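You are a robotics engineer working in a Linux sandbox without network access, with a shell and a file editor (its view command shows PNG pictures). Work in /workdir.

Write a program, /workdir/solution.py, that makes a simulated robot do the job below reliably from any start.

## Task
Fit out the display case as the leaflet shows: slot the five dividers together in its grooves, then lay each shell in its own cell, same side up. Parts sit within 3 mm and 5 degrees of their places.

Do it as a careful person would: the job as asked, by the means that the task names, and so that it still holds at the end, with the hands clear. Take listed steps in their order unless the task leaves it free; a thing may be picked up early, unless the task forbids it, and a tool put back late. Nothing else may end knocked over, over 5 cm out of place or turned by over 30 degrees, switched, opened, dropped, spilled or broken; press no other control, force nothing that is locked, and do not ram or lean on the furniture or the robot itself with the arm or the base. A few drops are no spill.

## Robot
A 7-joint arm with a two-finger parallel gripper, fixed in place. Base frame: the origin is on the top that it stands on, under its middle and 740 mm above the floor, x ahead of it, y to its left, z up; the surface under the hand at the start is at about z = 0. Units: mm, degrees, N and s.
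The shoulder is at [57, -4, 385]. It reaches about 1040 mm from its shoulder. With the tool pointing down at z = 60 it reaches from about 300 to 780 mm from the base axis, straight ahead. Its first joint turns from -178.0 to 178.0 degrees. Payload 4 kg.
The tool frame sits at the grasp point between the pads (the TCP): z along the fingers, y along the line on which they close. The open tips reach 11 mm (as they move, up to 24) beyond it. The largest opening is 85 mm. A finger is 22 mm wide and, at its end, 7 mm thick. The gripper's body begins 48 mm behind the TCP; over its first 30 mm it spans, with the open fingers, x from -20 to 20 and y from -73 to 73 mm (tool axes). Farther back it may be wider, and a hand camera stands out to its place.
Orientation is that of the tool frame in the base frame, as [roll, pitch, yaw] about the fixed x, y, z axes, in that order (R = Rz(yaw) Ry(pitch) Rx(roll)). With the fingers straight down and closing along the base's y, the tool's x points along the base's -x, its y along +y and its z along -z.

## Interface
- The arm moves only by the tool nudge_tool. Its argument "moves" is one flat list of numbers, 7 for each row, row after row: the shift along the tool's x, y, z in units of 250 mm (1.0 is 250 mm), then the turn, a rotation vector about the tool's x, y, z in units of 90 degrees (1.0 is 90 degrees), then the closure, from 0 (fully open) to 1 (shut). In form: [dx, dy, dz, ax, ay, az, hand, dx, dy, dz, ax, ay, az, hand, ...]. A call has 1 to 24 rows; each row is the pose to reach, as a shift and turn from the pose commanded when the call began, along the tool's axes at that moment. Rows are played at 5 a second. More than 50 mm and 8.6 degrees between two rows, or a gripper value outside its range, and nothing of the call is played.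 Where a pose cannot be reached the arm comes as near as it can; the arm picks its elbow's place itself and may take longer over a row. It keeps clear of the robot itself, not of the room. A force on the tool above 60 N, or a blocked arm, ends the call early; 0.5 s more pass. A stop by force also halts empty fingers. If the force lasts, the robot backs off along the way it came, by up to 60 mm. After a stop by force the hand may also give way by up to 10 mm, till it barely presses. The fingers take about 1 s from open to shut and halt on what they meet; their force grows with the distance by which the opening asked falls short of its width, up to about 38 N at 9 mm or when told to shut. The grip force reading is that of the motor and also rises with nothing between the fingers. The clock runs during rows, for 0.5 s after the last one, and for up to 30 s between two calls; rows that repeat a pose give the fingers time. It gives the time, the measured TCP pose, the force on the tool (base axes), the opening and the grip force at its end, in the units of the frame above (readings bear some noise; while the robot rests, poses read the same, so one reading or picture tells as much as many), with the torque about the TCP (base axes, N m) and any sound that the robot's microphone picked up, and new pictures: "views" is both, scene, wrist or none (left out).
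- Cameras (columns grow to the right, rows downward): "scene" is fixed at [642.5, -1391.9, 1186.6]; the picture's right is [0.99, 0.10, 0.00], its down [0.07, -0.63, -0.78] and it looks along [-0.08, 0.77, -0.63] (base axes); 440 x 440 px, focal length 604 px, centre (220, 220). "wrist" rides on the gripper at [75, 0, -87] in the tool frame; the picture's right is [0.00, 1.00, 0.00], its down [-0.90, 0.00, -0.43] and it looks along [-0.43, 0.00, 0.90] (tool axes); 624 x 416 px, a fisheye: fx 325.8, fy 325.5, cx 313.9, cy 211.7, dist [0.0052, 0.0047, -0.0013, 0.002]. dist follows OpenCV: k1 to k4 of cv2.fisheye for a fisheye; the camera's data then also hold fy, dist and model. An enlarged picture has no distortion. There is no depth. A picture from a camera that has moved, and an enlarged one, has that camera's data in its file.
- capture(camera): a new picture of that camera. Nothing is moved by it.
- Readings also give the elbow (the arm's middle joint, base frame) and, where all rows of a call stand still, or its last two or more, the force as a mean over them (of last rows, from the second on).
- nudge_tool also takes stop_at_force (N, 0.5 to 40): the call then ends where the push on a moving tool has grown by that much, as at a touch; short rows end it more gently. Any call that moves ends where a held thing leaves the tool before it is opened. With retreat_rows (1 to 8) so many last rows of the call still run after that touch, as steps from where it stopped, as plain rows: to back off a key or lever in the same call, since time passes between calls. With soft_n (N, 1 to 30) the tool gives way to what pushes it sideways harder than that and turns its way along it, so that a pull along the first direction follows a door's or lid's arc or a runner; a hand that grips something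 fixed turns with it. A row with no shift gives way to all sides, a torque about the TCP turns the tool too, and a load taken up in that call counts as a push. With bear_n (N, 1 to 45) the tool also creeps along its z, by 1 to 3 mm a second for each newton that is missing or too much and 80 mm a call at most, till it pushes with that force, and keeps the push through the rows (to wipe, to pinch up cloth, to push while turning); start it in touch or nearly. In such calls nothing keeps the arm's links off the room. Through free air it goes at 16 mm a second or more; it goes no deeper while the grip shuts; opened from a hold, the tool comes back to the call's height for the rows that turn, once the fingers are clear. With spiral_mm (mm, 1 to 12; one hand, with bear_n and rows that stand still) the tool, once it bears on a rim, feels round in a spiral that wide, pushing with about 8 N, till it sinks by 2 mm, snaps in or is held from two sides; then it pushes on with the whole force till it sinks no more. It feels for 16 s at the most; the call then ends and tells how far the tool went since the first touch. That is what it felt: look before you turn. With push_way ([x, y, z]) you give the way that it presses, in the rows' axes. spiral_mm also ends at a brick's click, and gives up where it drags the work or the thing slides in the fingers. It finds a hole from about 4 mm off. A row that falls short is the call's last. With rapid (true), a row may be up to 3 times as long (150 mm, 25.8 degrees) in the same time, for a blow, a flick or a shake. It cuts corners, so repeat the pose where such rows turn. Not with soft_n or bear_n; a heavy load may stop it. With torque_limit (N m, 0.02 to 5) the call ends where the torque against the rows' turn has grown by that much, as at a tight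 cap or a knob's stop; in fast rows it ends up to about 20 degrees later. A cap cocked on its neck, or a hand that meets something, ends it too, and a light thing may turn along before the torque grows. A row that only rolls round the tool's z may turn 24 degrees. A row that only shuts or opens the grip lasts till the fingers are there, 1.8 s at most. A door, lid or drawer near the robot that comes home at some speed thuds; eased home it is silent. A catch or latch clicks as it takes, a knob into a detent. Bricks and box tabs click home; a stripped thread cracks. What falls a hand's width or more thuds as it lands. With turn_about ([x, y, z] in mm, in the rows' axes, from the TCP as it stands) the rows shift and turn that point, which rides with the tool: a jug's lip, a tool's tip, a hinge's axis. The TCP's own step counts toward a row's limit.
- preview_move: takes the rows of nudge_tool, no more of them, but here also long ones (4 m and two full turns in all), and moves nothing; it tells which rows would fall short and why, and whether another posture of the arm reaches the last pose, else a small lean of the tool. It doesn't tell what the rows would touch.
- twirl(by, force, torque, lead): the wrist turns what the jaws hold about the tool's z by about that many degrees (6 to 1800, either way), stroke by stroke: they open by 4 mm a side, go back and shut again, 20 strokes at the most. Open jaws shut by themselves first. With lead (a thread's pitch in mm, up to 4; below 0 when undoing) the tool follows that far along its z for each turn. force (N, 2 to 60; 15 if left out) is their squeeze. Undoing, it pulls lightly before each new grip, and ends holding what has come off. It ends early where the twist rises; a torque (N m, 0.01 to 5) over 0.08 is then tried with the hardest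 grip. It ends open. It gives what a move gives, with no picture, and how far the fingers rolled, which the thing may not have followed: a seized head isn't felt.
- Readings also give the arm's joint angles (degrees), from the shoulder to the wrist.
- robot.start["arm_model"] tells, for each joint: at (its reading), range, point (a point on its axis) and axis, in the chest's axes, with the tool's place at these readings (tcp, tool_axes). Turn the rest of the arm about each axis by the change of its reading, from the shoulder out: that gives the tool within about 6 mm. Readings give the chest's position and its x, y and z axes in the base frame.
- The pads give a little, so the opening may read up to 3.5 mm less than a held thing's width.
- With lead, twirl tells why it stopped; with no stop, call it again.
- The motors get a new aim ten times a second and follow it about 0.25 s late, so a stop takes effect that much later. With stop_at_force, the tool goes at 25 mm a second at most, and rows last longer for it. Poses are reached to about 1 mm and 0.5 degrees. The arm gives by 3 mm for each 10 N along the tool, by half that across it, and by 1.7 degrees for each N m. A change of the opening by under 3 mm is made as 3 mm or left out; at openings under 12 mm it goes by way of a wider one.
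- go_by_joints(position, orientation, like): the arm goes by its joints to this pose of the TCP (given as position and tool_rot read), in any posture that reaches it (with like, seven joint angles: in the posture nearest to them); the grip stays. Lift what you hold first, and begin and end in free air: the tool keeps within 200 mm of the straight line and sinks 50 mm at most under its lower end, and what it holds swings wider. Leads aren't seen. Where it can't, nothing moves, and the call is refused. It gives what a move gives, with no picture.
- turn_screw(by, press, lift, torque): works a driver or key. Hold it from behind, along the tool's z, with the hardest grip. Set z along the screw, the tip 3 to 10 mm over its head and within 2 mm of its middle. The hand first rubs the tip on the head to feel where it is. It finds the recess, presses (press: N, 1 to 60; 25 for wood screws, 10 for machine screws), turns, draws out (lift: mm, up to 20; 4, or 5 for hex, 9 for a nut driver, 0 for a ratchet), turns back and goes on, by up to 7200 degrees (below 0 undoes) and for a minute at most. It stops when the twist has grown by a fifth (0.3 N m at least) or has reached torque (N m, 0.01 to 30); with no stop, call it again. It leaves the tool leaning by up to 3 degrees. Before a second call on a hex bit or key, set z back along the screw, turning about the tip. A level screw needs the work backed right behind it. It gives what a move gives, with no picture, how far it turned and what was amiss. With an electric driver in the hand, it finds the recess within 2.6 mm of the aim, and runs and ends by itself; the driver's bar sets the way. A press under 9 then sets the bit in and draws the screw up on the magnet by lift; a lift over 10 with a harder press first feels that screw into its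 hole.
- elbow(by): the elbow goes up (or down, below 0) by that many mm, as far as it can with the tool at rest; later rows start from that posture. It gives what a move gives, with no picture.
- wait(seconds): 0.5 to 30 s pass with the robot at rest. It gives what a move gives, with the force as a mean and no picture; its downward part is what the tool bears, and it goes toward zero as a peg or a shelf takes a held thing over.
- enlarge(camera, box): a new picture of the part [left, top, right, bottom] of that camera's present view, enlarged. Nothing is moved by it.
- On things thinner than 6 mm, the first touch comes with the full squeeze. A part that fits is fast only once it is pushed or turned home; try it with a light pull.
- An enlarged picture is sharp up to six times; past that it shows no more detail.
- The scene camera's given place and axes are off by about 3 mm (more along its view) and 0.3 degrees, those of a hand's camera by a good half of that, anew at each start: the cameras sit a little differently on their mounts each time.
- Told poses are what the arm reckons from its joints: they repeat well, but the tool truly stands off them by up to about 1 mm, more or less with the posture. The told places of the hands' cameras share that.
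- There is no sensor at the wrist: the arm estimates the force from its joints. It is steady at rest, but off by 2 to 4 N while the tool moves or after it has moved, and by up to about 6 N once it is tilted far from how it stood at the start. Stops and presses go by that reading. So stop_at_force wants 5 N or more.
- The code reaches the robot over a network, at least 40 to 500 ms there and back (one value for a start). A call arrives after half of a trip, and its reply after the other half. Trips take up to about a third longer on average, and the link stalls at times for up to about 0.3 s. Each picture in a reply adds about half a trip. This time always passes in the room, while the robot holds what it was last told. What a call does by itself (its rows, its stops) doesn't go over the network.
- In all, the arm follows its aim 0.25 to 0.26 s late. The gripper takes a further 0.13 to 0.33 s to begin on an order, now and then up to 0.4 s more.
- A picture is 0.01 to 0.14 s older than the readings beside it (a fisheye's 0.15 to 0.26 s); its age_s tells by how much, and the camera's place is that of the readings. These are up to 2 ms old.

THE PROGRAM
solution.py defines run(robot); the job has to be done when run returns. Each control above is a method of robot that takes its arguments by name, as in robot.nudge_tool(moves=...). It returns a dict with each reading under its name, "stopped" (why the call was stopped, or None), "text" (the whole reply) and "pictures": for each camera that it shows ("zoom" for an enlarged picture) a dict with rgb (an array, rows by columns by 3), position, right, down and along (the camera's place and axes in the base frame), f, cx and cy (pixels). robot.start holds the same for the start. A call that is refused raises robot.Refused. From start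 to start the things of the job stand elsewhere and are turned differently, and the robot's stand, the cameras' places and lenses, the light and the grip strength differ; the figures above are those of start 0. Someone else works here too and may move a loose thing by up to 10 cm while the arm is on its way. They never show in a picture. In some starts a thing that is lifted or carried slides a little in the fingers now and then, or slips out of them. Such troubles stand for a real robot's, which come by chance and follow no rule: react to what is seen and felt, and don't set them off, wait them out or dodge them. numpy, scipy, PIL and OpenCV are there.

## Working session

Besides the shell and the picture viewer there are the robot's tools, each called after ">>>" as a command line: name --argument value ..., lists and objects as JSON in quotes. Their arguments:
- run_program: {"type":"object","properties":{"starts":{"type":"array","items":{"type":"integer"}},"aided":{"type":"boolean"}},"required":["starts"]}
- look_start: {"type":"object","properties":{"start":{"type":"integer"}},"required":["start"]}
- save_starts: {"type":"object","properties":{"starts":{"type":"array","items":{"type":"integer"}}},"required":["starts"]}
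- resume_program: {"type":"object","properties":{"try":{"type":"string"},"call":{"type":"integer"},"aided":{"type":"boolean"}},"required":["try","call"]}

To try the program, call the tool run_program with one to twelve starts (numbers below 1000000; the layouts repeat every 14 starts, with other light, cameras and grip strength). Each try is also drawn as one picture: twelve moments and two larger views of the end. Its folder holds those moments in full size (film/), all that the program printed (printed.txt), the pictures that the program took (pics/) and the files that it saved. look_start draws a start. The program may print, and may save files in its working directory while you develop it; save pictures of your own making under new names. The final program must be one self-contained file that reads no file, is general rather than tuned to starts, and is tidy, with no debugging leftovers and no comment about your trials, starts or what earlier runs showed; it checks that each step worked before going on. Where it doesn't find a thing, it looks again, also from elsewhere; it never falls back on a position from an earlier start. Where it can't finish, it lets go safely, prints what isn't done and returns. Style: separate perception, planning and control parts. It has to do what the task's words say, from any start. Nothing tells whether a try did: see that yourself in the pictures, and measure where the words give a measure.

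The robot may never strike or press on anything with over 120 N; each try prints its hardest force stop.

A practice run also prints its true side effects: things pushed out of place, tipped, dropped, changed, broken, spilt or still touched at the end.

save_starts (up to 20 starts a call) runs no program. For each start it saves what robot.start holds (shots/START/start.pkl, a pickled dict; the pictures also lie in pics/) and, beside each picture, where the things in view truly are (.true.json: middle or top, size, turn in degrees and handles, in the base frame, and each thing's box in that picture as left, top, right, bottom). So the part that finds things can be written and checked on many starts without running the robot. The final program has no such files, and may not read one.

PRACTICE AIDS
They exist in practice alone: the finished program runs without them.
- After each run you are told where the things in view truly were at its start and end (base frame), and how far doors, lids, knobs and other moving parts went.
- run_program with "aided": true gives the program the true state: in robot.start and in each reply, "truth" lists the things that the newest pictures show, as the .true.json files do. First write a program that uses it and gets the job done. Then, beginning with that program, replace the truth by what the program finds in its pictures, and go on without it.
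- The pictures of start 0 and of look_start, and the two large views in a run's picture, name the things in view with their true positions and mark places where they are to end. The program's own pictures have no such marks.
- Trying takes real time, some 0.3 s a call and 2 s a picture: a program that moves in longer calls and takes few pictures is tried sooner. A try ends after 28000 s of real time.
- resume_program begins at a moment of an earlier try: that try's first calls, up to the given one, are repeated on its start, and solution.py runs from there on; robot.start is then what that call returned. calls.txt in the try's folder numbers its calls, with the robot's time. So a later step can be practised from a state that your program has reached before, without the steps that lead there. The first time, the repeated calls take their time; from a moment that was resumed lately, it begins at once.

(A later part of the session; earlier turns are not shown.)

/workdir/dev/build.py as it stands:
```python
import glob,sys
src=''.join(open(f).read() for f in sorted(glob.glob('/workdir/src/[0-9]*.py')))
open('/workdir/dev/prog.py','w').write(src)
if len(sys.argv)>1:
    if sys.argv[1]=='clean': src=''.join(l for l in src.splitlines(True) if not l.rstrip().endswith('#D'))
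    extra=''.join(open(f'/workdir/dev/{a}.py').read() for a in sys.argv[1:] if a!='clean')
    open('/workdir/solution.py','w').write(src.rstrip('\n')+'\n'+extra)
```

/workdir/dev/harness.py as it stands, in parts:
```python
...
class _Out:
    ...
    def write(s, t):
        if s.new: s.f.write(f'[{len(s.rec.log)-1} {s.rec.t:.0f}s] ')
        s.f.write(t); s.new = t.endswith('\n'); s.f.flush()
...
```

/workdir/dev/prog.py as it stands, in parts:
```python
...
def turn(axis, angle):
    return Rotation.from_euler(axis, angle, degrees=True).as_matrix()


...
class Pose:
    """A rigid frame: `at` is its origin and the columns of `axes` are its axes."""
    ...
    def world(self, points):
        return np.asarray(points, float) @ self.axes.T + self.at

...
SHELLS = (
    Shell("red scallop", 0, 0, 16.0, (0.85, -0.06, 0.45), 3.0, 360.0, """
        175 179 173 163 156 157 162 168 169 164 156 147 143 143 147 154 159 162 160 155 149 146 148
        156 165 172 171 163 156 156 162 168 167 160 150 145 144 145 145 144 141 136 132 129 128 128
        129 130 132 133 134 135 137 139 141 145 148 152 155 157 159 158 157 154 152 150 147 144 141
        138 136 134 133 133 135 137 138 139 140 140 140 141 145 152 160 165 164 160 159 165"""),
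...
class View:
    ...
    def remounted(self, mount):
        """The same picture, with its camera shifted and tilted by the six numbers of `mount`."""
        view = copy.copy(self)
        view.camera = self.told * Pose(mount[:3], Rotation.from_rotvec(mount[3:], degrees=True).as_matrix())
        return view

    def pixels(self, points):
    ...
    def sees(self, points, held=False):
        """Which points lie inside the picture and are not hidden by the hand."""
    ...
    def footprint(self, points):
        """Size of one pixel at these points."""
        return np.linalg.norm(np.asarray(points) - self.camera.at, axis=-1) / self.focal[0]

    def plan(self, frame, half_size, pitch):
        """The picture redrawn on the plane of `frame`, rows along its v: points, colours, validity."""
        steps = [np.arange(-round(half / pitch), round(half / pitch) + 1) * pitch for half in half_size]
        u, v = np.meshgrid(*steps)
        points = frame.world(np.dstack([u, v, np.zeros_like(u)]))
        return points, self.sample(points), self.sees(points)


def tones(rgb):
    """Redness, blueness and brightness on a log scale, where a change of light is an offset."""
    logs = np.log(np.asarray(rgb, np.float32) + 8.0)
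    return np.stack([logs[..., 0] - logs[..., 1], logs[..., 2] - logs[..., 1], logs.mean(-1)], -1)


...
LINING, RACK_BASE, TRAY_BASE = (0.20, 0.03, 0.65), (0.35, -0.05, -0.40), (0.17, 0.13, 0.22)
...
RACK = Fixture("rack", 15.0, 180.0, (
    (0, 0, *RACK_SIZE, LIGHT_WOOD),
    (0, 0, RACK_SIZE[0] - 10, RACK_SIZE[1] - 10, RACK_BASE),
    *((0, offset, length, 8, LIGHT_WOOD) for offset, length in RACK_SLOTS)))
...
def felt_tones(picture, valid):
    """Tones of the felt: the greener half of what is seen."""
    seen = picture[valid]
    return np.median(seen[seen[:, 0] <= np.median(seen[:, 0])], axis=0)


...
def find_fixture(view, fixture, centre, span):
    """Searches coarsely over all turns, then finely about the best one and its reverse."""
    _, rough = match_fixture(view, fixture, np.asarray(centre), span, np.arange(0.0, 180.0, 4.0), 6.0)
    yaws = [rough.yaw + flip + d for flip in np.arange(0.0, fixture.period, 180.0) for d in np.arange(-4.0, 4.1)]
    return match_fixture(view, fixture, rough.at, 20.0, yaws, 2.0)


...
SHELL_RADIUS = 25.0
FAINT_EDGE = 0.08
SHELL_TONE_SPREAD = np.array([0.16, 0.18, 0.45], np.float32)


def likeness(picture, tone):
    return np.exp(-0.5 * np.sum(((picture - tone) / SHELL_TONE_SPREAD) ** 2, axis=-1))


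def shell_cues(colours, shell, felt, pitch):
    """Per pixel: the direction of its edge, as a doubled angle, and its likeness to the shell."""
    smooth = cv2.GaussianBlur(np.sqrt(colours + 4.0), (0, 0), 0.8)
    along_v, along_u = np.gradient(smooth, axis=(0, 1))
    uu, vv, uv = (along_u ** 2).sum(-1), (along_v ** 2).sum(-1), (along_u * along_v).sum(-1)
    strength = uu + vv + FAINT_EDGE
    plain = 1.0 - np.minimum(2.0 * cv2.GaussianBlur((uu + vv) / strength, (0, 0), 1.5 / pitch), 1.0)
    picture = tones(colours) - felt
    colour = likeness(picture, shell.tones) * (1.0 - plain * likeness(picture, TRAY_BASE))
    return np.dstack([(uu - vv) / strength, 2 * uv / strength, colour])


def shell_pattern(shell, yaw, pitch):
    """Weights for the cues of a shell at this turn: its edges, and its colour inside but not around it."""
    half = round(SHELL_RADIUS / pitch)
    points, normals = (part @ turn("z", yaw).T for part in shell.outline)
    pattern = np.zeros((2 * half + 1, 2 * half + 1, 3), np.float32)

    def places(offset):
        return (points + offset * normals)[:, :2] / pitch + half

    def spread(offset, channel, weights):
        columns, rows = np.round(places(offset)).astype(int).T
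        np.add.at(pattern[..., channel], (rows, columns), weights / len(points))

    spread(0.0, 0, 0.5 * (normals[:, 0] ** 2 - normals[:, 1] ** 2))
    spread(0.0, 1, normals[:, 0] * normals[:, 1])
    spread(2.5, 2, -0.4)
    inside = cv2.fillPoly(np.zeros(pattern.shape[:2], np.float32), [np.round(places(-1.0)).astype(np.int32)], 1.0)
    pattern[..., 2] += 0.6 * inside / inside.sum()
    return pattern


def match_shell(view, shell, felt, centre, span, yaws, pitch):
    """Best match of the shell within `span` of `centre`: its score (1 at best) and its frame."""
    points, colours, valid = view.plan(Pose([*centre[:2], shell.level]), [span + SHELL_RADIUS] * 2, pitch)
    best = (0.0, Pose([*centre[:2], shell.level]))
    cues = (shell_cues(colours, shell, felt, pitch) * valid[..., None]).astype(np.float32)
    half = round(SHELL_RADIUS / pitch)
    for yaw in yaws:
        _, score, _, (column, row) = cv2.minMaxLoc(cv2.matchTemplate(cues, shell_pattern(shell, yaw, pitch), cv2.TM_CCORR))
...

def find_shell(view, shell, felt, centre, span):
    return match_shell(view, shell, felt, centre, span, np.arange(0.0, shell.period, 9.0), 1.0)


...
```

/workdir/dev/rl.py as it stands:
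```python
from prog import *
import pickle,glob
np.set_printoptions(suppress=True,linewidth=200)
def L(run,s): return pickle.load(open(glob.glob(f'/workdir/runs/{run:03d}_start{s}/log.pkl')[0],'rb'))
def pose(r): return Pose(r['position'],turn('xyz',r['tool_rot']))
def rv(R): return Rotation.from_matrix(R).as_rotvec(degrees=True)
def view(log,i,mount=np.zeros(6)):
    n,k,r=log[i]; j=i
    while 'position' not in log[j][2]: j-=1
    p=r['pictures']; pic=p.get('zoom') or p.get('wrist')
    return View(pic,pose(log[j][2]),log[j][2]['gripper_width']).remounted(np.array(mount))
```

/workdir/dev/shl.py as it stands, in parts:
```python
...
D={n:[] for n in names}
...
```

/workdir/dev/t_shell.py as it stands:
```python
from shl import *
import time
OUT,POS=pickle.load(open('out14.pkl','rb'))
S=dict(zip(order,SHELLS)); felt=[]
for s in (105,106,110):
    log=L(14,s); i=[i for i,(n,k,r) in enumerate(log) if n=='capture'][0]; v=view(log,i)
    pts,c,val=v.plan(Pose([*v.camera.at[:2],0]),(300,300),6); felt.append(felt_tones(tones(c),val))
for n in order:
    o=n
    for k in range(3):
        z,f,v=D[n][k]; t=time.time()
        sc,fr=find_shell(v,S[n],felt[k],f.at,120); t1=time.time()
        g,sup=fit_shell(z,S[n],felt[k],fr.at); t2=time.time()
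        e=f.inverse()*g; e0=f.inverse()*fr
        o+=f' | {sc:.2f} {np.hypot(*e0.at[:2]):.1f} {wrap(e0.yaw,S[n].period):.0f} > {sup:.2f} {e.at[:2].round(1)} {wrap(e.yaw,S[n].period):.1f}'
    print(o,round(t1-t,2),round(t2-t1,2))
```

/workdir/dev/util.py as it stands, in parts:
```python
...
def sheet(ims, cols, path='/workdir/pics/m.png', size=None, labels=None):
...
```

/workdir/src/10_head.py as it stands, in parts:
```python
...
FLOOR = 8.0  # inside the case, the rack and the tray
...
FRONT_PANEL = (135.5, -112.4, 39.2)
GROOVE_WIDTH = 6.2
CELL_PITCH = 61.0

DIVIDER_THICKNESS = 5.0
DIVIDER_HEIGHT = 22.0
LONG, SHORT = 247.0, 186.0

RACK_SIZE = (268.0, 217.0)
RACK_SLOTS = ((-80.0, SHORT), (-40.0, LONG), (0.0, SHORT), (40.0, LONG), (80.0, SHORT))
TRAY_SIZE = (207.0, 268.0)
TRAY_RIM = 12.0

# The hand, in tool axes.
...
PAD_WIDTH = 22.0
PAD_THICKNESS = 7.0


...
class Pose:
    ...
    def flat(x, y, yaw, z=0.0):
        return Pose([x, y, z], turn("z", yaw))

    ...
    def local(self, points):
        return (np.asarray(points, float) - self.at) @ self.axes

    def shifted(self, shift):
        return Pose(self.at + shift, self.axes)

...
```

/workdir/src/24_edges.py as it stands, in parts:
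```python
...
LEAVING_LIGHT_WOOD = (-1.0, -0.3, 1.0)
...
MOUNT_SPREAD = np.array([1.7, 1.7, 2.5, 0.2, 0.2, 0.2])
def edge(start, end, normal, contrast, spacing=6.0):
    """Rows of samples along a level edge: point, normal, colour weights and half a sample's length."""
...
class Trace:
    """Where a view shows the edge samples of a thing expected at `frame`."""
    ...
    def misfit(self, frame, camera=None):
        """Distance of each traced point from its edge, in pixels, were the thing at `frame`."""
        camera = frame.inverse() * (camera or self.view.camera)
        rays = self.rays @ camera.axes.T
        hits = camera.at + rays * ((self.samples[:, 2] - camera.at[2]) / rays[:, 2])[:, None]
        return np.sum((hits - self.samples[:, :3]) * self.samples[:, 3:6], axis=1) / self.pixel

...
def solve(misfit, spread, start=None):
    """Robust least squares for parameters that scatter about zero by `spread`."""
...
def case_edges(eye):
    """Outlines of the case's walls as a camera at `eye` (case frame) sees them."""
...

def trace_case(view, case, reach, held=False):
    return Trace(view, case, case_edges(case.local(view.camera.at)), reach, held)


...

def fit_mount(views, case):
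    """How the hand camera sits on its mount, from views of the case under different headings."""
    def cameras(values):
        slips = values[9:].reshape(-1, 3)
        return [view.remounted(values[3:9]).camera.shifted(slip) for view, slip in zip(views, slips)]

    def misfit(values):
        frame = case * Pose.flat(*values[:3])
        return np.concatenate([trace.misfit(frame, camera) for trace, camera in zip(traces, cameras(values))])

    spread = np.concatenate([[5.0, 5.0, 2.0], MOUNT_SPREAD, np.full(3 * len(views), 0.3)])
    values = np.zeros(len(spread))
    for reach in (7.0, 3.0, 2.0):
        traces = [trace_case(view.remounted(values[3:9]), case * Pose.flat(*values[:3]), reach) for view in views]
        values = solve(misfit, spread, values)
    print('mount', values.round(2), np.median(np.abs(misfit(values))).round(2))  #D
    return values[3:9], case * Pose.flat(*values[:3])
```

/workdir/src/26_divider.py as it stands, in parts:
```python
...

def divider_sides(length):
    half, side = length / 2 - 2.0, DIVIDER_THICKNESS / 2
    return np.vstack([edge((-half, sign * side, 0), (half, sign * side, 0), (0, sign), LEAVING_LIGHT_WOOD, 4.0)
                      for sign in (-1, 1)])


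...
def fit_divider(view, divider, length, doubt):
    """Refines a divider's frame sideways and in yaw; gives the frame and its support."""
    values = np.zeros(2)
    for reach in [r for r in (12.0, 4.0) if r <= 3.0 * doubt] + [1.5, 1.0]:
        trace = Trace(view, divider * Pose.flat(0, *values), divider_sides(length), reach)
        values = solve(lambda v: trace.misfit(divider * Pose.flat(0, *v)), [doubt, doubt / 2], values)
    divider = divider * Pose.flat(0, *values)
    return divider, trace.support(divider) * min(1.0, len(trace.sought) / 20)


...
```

View /workdir/pics/m.png

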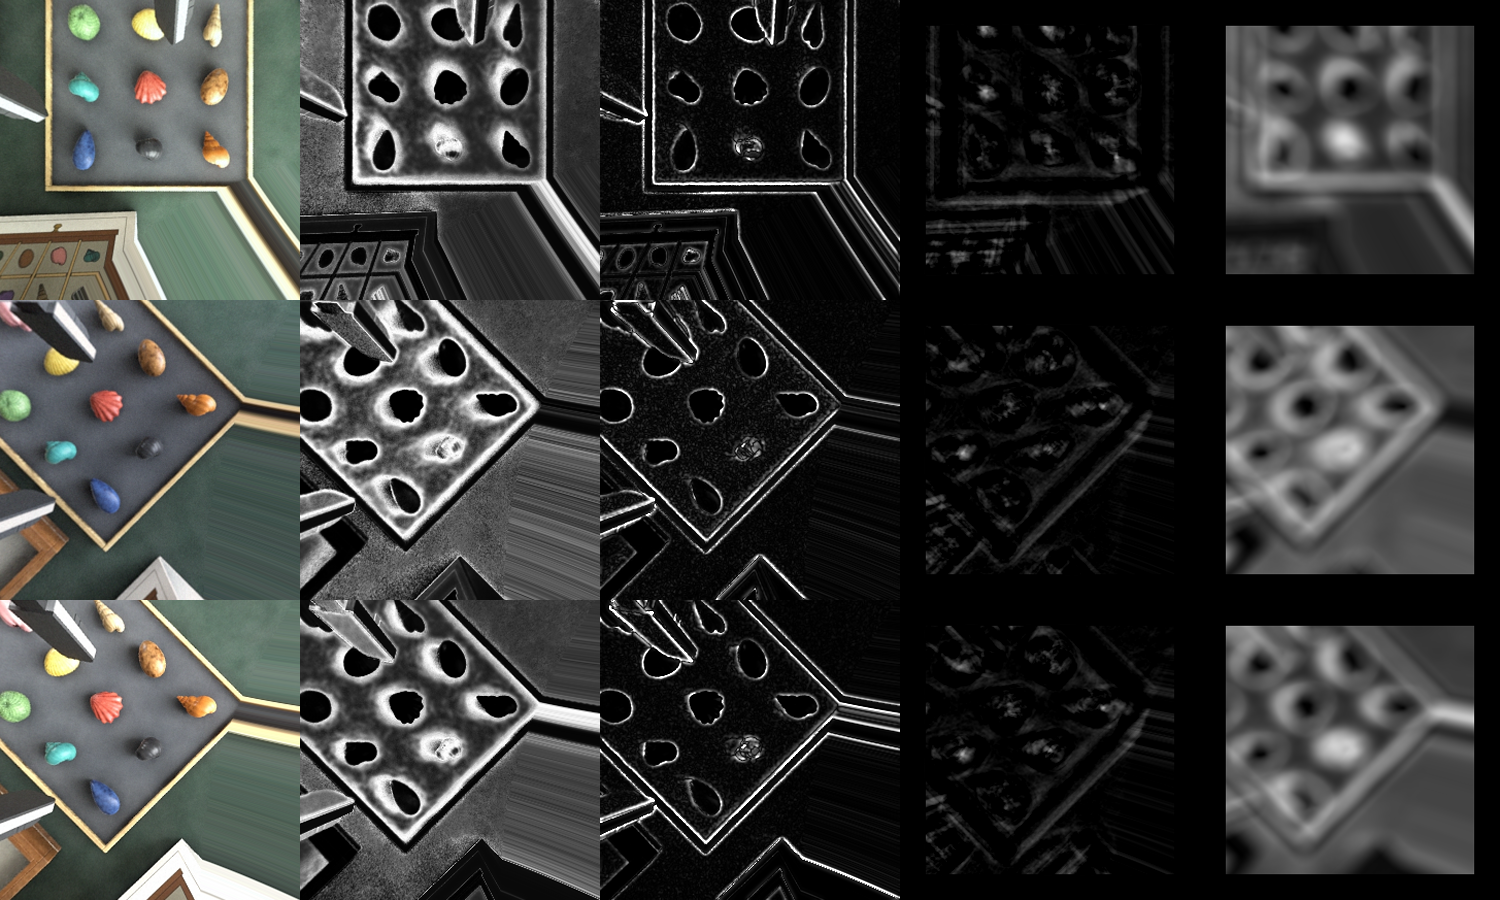

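```bash
cd /workdir/src; python3 - <<'E'
s=open('28_shell.py').read()
a=s.index('def shell_cues'); b=s.index('def find_shell')
s=s[:a]+'''def shell_cues(colours, shell, felt, pitch):
    """Per pixel: the direction of its edge, as a doubled angle, and its likeness to the shell."""
    smooth = cv2.GaussianBlur(np.sqrt(colours + 4.0), (0, 0), 0.8)
    along_v, along_u = np.gradient(smooth, axis=(0, 1))
    uu, vv, uv = (along_u ** 2).sum(-1), (along_v ** 2).sum(-1), (along_u * along_v).sum(-1)
    edges = np.dstack([uu - vv, 2 * uv]) / (uu + vv + FAINT_EDGE)[..., None]
    detail = np.abs(smooth - cv2.GaussianBlur(smooth, (0, 0), 1.8 / pitch)).mean(-1)
    plain = np.clip(1.5 - cv2.GaussianBlur(detail, (0, 0), 1.5 / pitch) / FAINT_DETAIL, 0.0, 1.0)
    picture = tones(colours) - felt
    return edges, likeness(picture, shell.tones) * (1.0 - plain * likeness(picture, TRAY_BASE) ** 0.25)


def shell_patterns(shell, yaw, pitch):
    """Weights that average the cues over the outline and over the inside of a shell at this turn."""
    half = round(SHELL_RADIUS / pitch)
    points, normals = ((part @ turn("z", yaw).T)[:, :2] for part in shell.outline)
    edges = np.zeros((2 * half + 1, 2 * half + 1, 2), np.float32)
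    columns, rows = np.round(points / pitch + half).astype(int).T
    np.add.at(edges, (rows, columns), np.column_stack([normals ** 2 @ [1, -1], 2 * normals.prod(axis=1)]))
    core = np.round((points - 1.5 * normals) / pitch + half).astype(np.int32)
    inside = cv2.fillPoly(np.zeros(edges.shape[:2], np.float32), [core], 1.0)
    return edges / len(points), inside / inside.sum()


def match_shell(view, shell, felt, centre, span, yaws, pitch):
    """Best match of the shell within `span` of `centre`: its score (1 at best) and its frame."""
    points, colours, valid = view.plan(Pose([*centre[:2], shell.level]), [span + SHELL_RADIUS] * 2, pitch)
    edges, colour = shell_cues(colours, shell, felt, pitch)
    cues = (edges * valid[..., None]).astype(np.float32), (colour * valid).astype(np.float32)
    half, best = round(SHELL_RADIUS / pitch), (0.0, Pose([*centre[:2], shell.level]))
    for yaw in yaws:
        outline, inside = (cv2.matchTemplate(cue, pattern, cv2.TM_CCORR)
                           for cue, pattern in zip(cues, shell_patterns(shell, yaw, pitch)))
        _, score, _, (column, row) = cv2.minMaxLoc((0.2 + 0.8 * outline) * inside)
        if score > best[0]:
            best = (score, Pose(points[row + half, column + half], turn("z", yaw)))
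    return best


'''+s[b:]
s=s.replace("FAINT_EDGE = 0.08\n","FAINT_EDGE = 0.08\nFAINT_DETAIL = 0.08\n")
open('28_shell.py','w').write(s)
E
cd ../dev; python3 build.py; python3 t_shell.py
cat > t_peri3.py <<'E'
from shl import *
import prog,sys
S=dict(zip(order,SHELLS)); felt=[]; tops=[]
for s in (105,106,110):
    log=L(14,s); i=[i for i,(n,k,r) in enumerate(log) if n=='capture'][0]; v=view(log,i); tops.append(v)
    pts,c,val=v.plan(Pose([*v.camera.at[:2],0]),(300,300),6); felt.append(felt_tones(tones(c),val))
n='periwinkle'
for k in range(3):
    f=D[n][k][1]; o=''
    for v in [D[m][k][2] for m in names]+[tops[k]]:
        if not v.sees(f.world(S[n].outline[0])).all(): continue
        sc,fr=find_shell(v,S[n],felt[k],f.at,120); d=np.linalg.norm((fr.at-f.at)[:2])
        v2=copy.copy(v); v2.rgb=v.rgb.copy(); px=v.pixels(f.at); r=int(24/v.footprint(f.at)); m=cv2.circle(np.zeros(v.rgb.shape[:2],np.uint8),tuple(px.astype(int)),r,1,-1); v2.rgb=cv2.inpaint(v.rgb.astype(np.uint8),m,3,cv2.INPAINT_TELEA).astype(np.float32)
        s2,_=find_shell(v2,S[n],felt[k],f.at,120)
        o+=f' [{np.linalg.norm((v.camera.at-f.at)[:2]):.0f}] {sc:.2f}/{s2:.2f} d={d:.0f}'
    print(o)
E
python3 t_peri3.py
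```

```text
scallop | 0.45 1.0 4 > 0.97 [-1.1 -0.1] 0.5 | 0.50 1.0 4 > 0.98 [-0.1 -1.1] 0.3 | 0.47 1.4 4 > 0.98 [-0.5  0.3] 0.5 0.48 0.39
cockle | 0.72 1.0 -2 > 0.99 [-1.   0.2] -0.1 | 0.68 0.0 -2 > 0.97 [-0.4 -1. ] -0.3 | 0.69 1.0 -2 > 0.98 [-0.3  0.5] -0.1 0.48 0.4
mussel | 0.61 1.0 -2 > 0.99 [-0.7 -0.1] 0.3 | 0.55 1.0 -2 > 1.00 [-0.4 -1.3] 0.2 | 0.61 0.0 -2 > 0.99 [-0.2 -0.2] 0.3 0.47 0.4
clam | 0.40 1.4 -8 > 1.00 [-0.7  0.3] 0.1 | 0.50 1.0 1 > 1.00 [-0.7 -0.9] -0.0 | 0.43 0.0 -8 > 1.00 [0.  0.1] 0.2 0.47 0.39
whelk | 0.47 1.0 -3 > 1.00 [-1.4 -0.3] 0.4 | 0.51 1.0 -3 > 1.00 [-0.3 -1. ] 0.2 | 0.51 1.0 -3 > 1.00 [-0.7  0.4] 0.3 0.47 0.4
snail | 0.60 1.0 -5 > 1.00 [-1.3 -0.1] -0.2 | 0.53 0.0 -5 > 0.98 [-0.4 -0.8] -0.2 | 0.60 1.0 -5 > 0.99 [-0.8  0.1] -0.2 0.48 0.44
turret | 0.62 1.0 5 > 0.97 [-1.   0.2] 0.1 | 0.59 0.0 5 > 0.95 [-0.6 -0.7] -0.1 | 0.62 1.0 5 > 0.96 [-0.1  0.5] 0.1 0.47 0.41
periwinkle | 0.52 8.5 -178 > 0.77 [-0.6 -0.4] 0.3 | 0.40 1.0 11 > 0.87 [ 0.  -1.4] 0.7 | 0.49 5.0 -169 > 0.80 [-0.2 -0.2] 0.5 0.47 0.39
urchin | 0.65 1.0 2 > 0.97 [-1.  -0.3] -0.5 | 0.64 1.0 2 > 0.96 [-0.2 -1.6] 0.0 | 0.64 1.0 -7 > 0.98 [-0.7 -0.4] 0.1 0.12 0.1
cowrie | 0.60 1.0 3 > 0.96 [-0.8  0.3] -0.0 | 0.56 1.0 3 > 0.99 [-1.1 -1.1] 0.0 | 0.63 1.0 3 > 0.96 [-0.6  0.6] 0.0 0.47 0.39
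conch | 0.57 1.4 3 > 1.00 [-0.9  0.6] 0.5 | 0.49 1.0 3 > 0.96 [-0.6 -0.8] 0.3 | 0.58 1.4 3 > 1.00 [0.1 0.4] 0.6 0.47 0.41
teal | 0.49 0.0 0 > 0.99 [-0.9 -0.1] 0.1 | 0.56 1.0 0 > 0.94 [-0.2 -1.2] -0.0 | 0.61 0.0 0 > 1.00 [-0.4  0.1] 0.1 0.5 0.47
 [64] 0.52/0.29 d=7 [2] 0.52/0.24 d=9 [141] 0.48/0.28 d=4 [90] 0.48/0.30 d=5 [63] 0.49/0.25 d=8 [302] 0.48/0.31 d=4
 [64] 0.42/0.35 d=9 [60] 0.35/0.30 d=2 [2] 0.40/0.33 d=1 [140] 0.35/0.32 d=1 [91] 0.42/0.31 d=6 [65] 0.47/0.32 d=2 [294] 0.36/0.32 d=6
 [63] 0.49/0.30 d=5 [2] 0.49/0.26 d=5 [141] 0.51/0.39 d=4 [90] 0.52/0.30 d=4 [63] 0.51/0.27 d=1 [294] 0.40/0.30 d=3
```

```bash
cd /workdir/dev; python3 - <<'E'
from rl import *
from util import sheet
ims=[]
for run,s,idx in ((13,101,(4,19,21,25,30,40)),(12,104,None),(12,111,None)):
    log=L(run,s); caps=[i for i,(n,k,r) in enumerate(log) if n=='capture']; print(caps)
    for i in (idx or [caps[0],caps[5],caps[6]]):
        i=min(caps,key=lambda c:abs(c-i)); ims.append(view(log,i).rgb)
sheet(ims,3,size=520)
E
```

```text
[3, 6, 9, 12, 15, 19, 21, 25, 28, 30, 34, 36, 38, 40, 43, 51, 53, 57, 60, 62, 64, 66, 68, 71]
[3, 6, 9, 12, 15, 18, 21, 25, 27, 29, 47, 51]
[3, 6, 9, 12, 15, 18, 21, 25]
```

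View /workdir/pics/m.png

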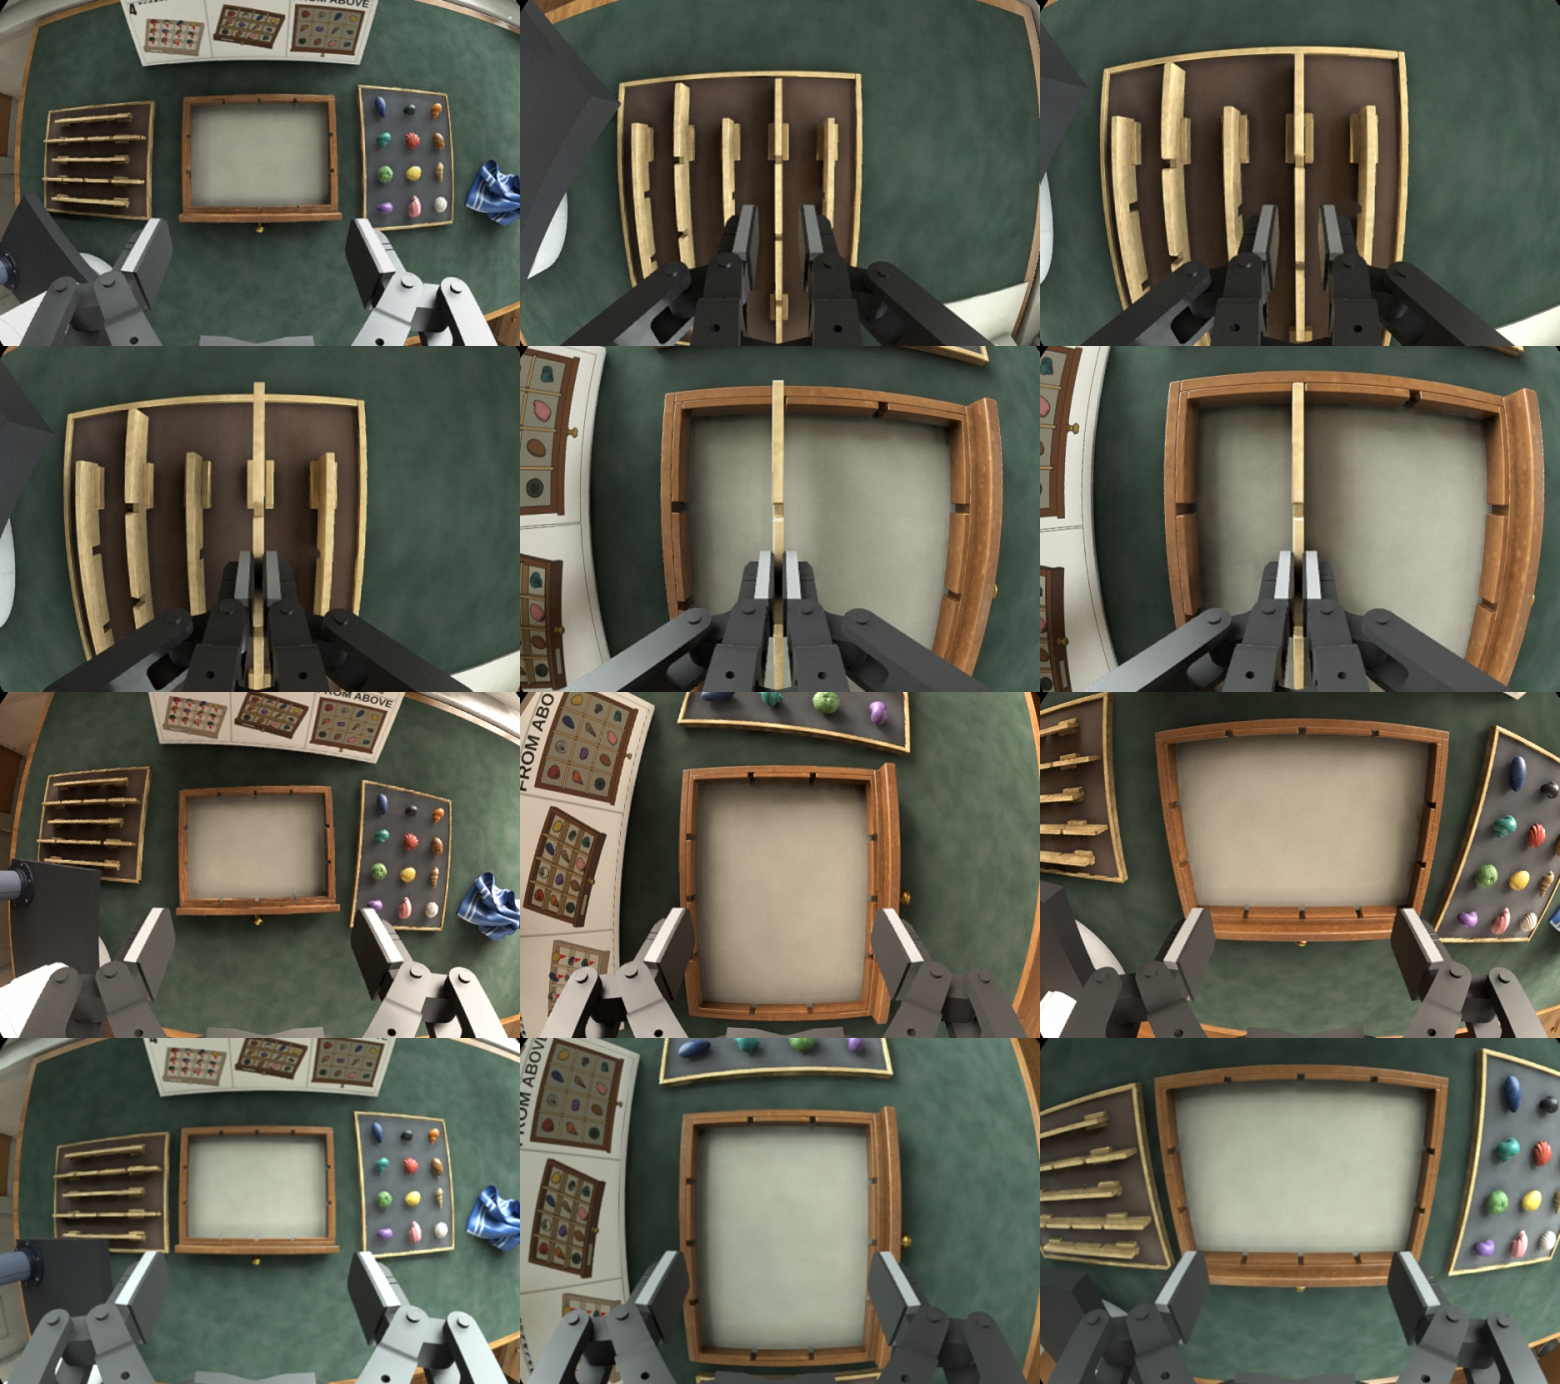

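```bash
cd /workdir/src; python3 - <<'E'
h=open('10_head.py').read()
h=h.replace('''RACK_SIZE = (268.0, 217.0)
RACK_SLOTS = ((-80.0, SHORT), (-40.0, LONG), (0.0, SHORT), (40.0, LONG), (80.0, SHORT))
TRAY_SIZE = (207.0, 268.0)
TRAY_RIM = 12.0
''','''DIVIDER_TOP = FLOOR + DIVIDER_HEIGHT

# The rack and the tray are shallow boards with a rim; the rack holds each divider in two clips.
RACK_SIZE = (268.0, 217.0)
RACK_SLOTS = ((-80.0, SHORT), (-40.0, LONG), (0.0, SHORT), (40.0, LONG), (80.0, SHORT))
TRAY_SIZE = (207.0, 268.0)
RIM_WIDTH, RIM_TOP = 5.0, 12.0
''').replace("LONG, SHORT = 247.0, 186.0\n\n","LONG, SHORT = 247.0, 186.0\n").replace("GROOVE_WIDTH = 6.2\n","").replace("PAD_THICKNESS = 7.0\n","FINGER_THICKNESS = 8.0\n")
open('10_head.py','w').write(h)
e=open('24_edges.py').read()
a=e.index('def trace_case'); b=e.index('def fit_mount')
e=e[:a]+'''def rack_edges(eye):
    """Outlines of the rack's rim as a camera at `eye` (rack frame) sees them."""
    rows = []
    for out, across in (([1, 0], [0, 1]), ([-1, 0], [0, 1]), ([0, 1], [1, 0]), ([0, -1], [1, 0])):
        out, half = np.array(out), np.multiply(across, RACK_SIZE) / 2 - np.multiply(across, 10.0)
        outer = out * RACK_SIZE / 2
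        inner = outer - RIM_WIDTH * out
        z = RIM_TOP if (eye[:2] - outer) @ out < 0 else 0.0
        rows.append(edge((*(outer - half), z), (*(outer + half), z), out, LEAVING_LIGHT_WOOD))
        z = FLOOR if (eye[:2] - inner) @ out < 0 else RIM_TOP
        rows.append(edge((*(inner - half), z), (*(inner + half), z), -out, LEAVING_LIGHT_WOOD))
    return np.vstack(rows)


def fit_edges(view, frame, edges, doubt, held=False):
    """Refines the frame of the case or the rack, which may be off by `doubt`; gives it and its support."""
    samples, values = edges(frame.local(view.camera.at)), np.zeros(3)
    for reach in [r for r in (12.0, 6.0, 3.0) if r <= 3.0 * doubt] + [1.5, 1.5]:
        trace = Trace(view, frame * Pose.flat(*values), samples, reach, held)
        values = solve(lambda v: trace.misfit(frame * Pose.flat(*v)), [doubt, doubt, doubt / 2], values)
    frame = frame * Pose.flat(*values)
    return frame, trace.support(frame) * min(1.0, len(trace.sought) / 60)


'''+e[b:]
a=e.index('def fit_mount')
e=e[:a]+'''def fit_mount(views, case):
    """How the hand camera sits on its mount, from views of the case under different headings.

    Gives the mount, the case's frame and the support in the view that agrees least.
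    """
    def cameras(values):
        slips = values[9:].reshape(-1, 3)
        return [view.remounted(values[3:9]).camera.shifted(slip) for view, slip in zip(views, slips)]

    def misfits(values):
        frame = case * Pose.flat(*values[:3])
        return [trace.misfit(frame, camera) for trace, camera in zip(traces, cameras(values))]

    spread = np.concatenate([[5.0, 5.0, 2.0], MOUNT_SPREAD, np.full(3 * len(views), 0.3)])
    values = np.zeros(len(spread))
    for reach in (9.0, 4.0, 2.0):
        frame = case * Pose.flat(*values[:3])
        traces = [Trace(view.remounted(values[3:9]), frame, case_edges(frame.local(view.camera.at)), reach)
                  for view in views]
        values = solve(lambda v: np.concatenate(misfits(v)), spread, values)
    support = min(np.sum(np.abs(errors) < 1.5) / max(len(trace.sought), 1)
                  for trace, errors in zip(traces, misfits(values)))
    print('mount', values.round(2).tolist(), round(support, 2))  #D
    return values[3:9], case * Pose.flat(*values[:3]), support
'''
open('24_edges.py','w').write(e)
d=open('26_divider.py').read()
d=d.replace('''def divider_sides(length):
    half, side = length / 2 - 2.0, DIVIDER_THICKNESS / 2
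    return np.vstack([edge((-half, sign * side, 0), (half, sign * side, 0), (0, sign), LEAVING_LIGHT_WOOD, 4.0)
                      for sign in (-1, 1)])
''','''def divider_sides(length, eye):
    """Outlines of a standing divider as a camera at `eye` (its own frame) sees them."""
    rows, half = [], length / 2 - 2.0
    for sign in (-1, 1):
        side = sign * DIVIDER_THICKNESS / 2
        z = 0.0 if sign * (eye[1] - side) < 0 else -DIVIDER_HEIGHT
        rows.append(edge((-half, side, z), (half, side, z), (0, sign), LEAVING_LIGHT_WOOD, 4.0))
    return np.vstack(rows)
''').replace('''        trace = Trace(view, divider * Pose.flat(0, *values), divider_sides(length), reach)
''','''        frame = divider * Pose.flat(0, *values)
        trace = Trace(view, frame, divider_sides(length, frame.local(view.camera.at)), reach)
''')
open('26_divider.py','w').write(d)
E
cd ../dev; python3 build.py; cat > t_rack.py <<'E'
from rl import *
import re,prog
for run,s in ((13,101),(13,102),(12,104),(12,111)):
    log=L(run,s); txt=open(f'/workdir/runs/{run:03d}_start{s}/out.txt').read()
    M=np.array(re.search(r'mount \[(.*)\]',txt).group(1).split(),float)[3:9]
    caps=[i for i,(n,k,r) in enumerate(log) if n=='capture']
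    top=view(log,caps[0],M); sc,rack=find_fixture(top,RACK,top.camera.at,500); 
    print(s,round(sc,2),rack.at.round(1),rack.yaw)
    for i in [caps[0]]+caps[5:8]:
        r,sup=fit_edges(view(log,i,M),rack,rack_edges,4); tr=Trace(view(log,i,M),r,rack_edges(r.local(view(log,i,M).camera.at)),2); m=tr.misfit(r)*tr.pixel
        key=[tuple(x) for x in np.c_[tr.samples[:,3:5],np.round((tr.samples[:,:2]*tr.samples[:,3:5]).sum(1))]]
        print('   ',r.at.round(1),round(r.yaw,2),round(sup,2),{tuple(map(int,k)):round(float(np.median(m[[x==k for x in key]])),1) for k in set(key)})
E
python3 t_rack.py; grep -h "divider" ../runs/013_start101/printed.txt | head
```

```text
101 0.73 [242.5 186.    0. ] 133.0
    [241.8 188.4   0. ] 133.19 0.55 {(1, 0, -129): -0.6, (0, 1, -104): -0.1, (-1, 0, -129): -1.7, (1, 0, 134): 1.7, (-1, 0, 134): -0.1, (0, -1, 108): 0.0}
    [240.9 189.8   0. ] 132.78 0.66 {(0, 1, -104): -0.5, (-1, 0, -129): -1.0, (0, -1, 108): -0.5, (1, 0, 134): -0.8}
    [241.1 190.    0. ] 132.87 0.54 {(0, 1, -104): -1.0, (-1, 0, -129): -1.0, (1, 0, 134): -0.6, (0, 1, 108): 0.1, (0, -1, 108): -0.5}
    [241.1 190.2   0. ] 132.88 0.57 {(0, 1, -104): -1.0, (-1, 0, -129): -0.9, (0, -1, 108): -0.6, (1, 0, 134): -0.6}
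102 0.69 [248.9 142.2   0. ] 135.0
    [247.4 145.8   0. ] 134.99 0.6 {(1, 0, -129): -2.2, (0, 1, -104): 0.1, (-1, 0, -129): -0.1, (1, 0, 134): -0.1, (-1, 0, 134): 1.4, (0, -1, 108): 0.1}
    [248.  145.3   0. ] 135.07 0.7 {(0, 1, -104): -0.5, (-1, 0, -129): -0.8, (0, -1, 108): -0.5, (1, 0, 134): -0.5}
    [248.1 144.9   0. ] 134.91 0.56 {(0, 1, -104): -1.1, (-1, 0, -129): -0.6, (0, -1, 108): -0.4, (1, 0, 134): -0.4}
    [248.5 145.3   0. ] 134.99 0.56 {(0, 1, -104): -1.1, (-1, 0, -129): -0.6, (0, -1, 108): -0.4, (1, 0, 134): -0.4}
104 0.66 [ 32.3 305.    0. ] 2.0
    [ 29.3 304.9   0. ] 2.16 0.48 {(1, 0, 134): -0.4, (-1, 0, -129): -0.2, (0, 1, 108): -0.2, (0, -1, -104): -0.1, (-1, 0, 134): 2.1}
    [ 32.3 305.    0. ] 2.0 0.0 {}
    [ 29.  301.7   0. ] 1.99 0.69 {(0, 1, -104): -0.5, (-1, 0, -129): -0.4, (0, -1, 108): -0.2, (1, 0, 134): -0.5}
    [ 27.  303.3   0. ] 2.25 0.65 {(1, 0, -129): -0.5, (0, 1, -104): -0.9, (0, 1, 108): -0.5, (0, -1, -104): -0.8, (-1, 0, 134): -0.6, (0, -1, 108): 1.7}
111 0.68 [ 78.4 298.3   0. ] -2.0
    [ 74.3 299.3   0. ] -1.43 0.58 {(1, 0, -129): -0.8, (1, 0, 134): 0.8, (-1, 0, -129): -2.0, (0, 1, 108): 0.2, (0, -1, -104): 0.2, (-1, 0, 134): 0.0}
    [ 78.4 298.3   0. ] -2.0 0.0 {}
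    [ 76.4 298.8   0. ] -1.41 0.58 {(0, -1, -104): -0.0, (0, 1, 108): 0.0, (-1, 0, -129): -0.2, (1, 0, 134): -0.2}
    [ 74.  299.3   0. ] -1.34 0.66 {(1, 0, -129): -0.6, (0, 1, -104): 0.5, (0, 1, 108): -0.5, (0, -1, -104): -0.3, (-1, 0, 134): -0.5, (0, -1, 108): 1.8}
```

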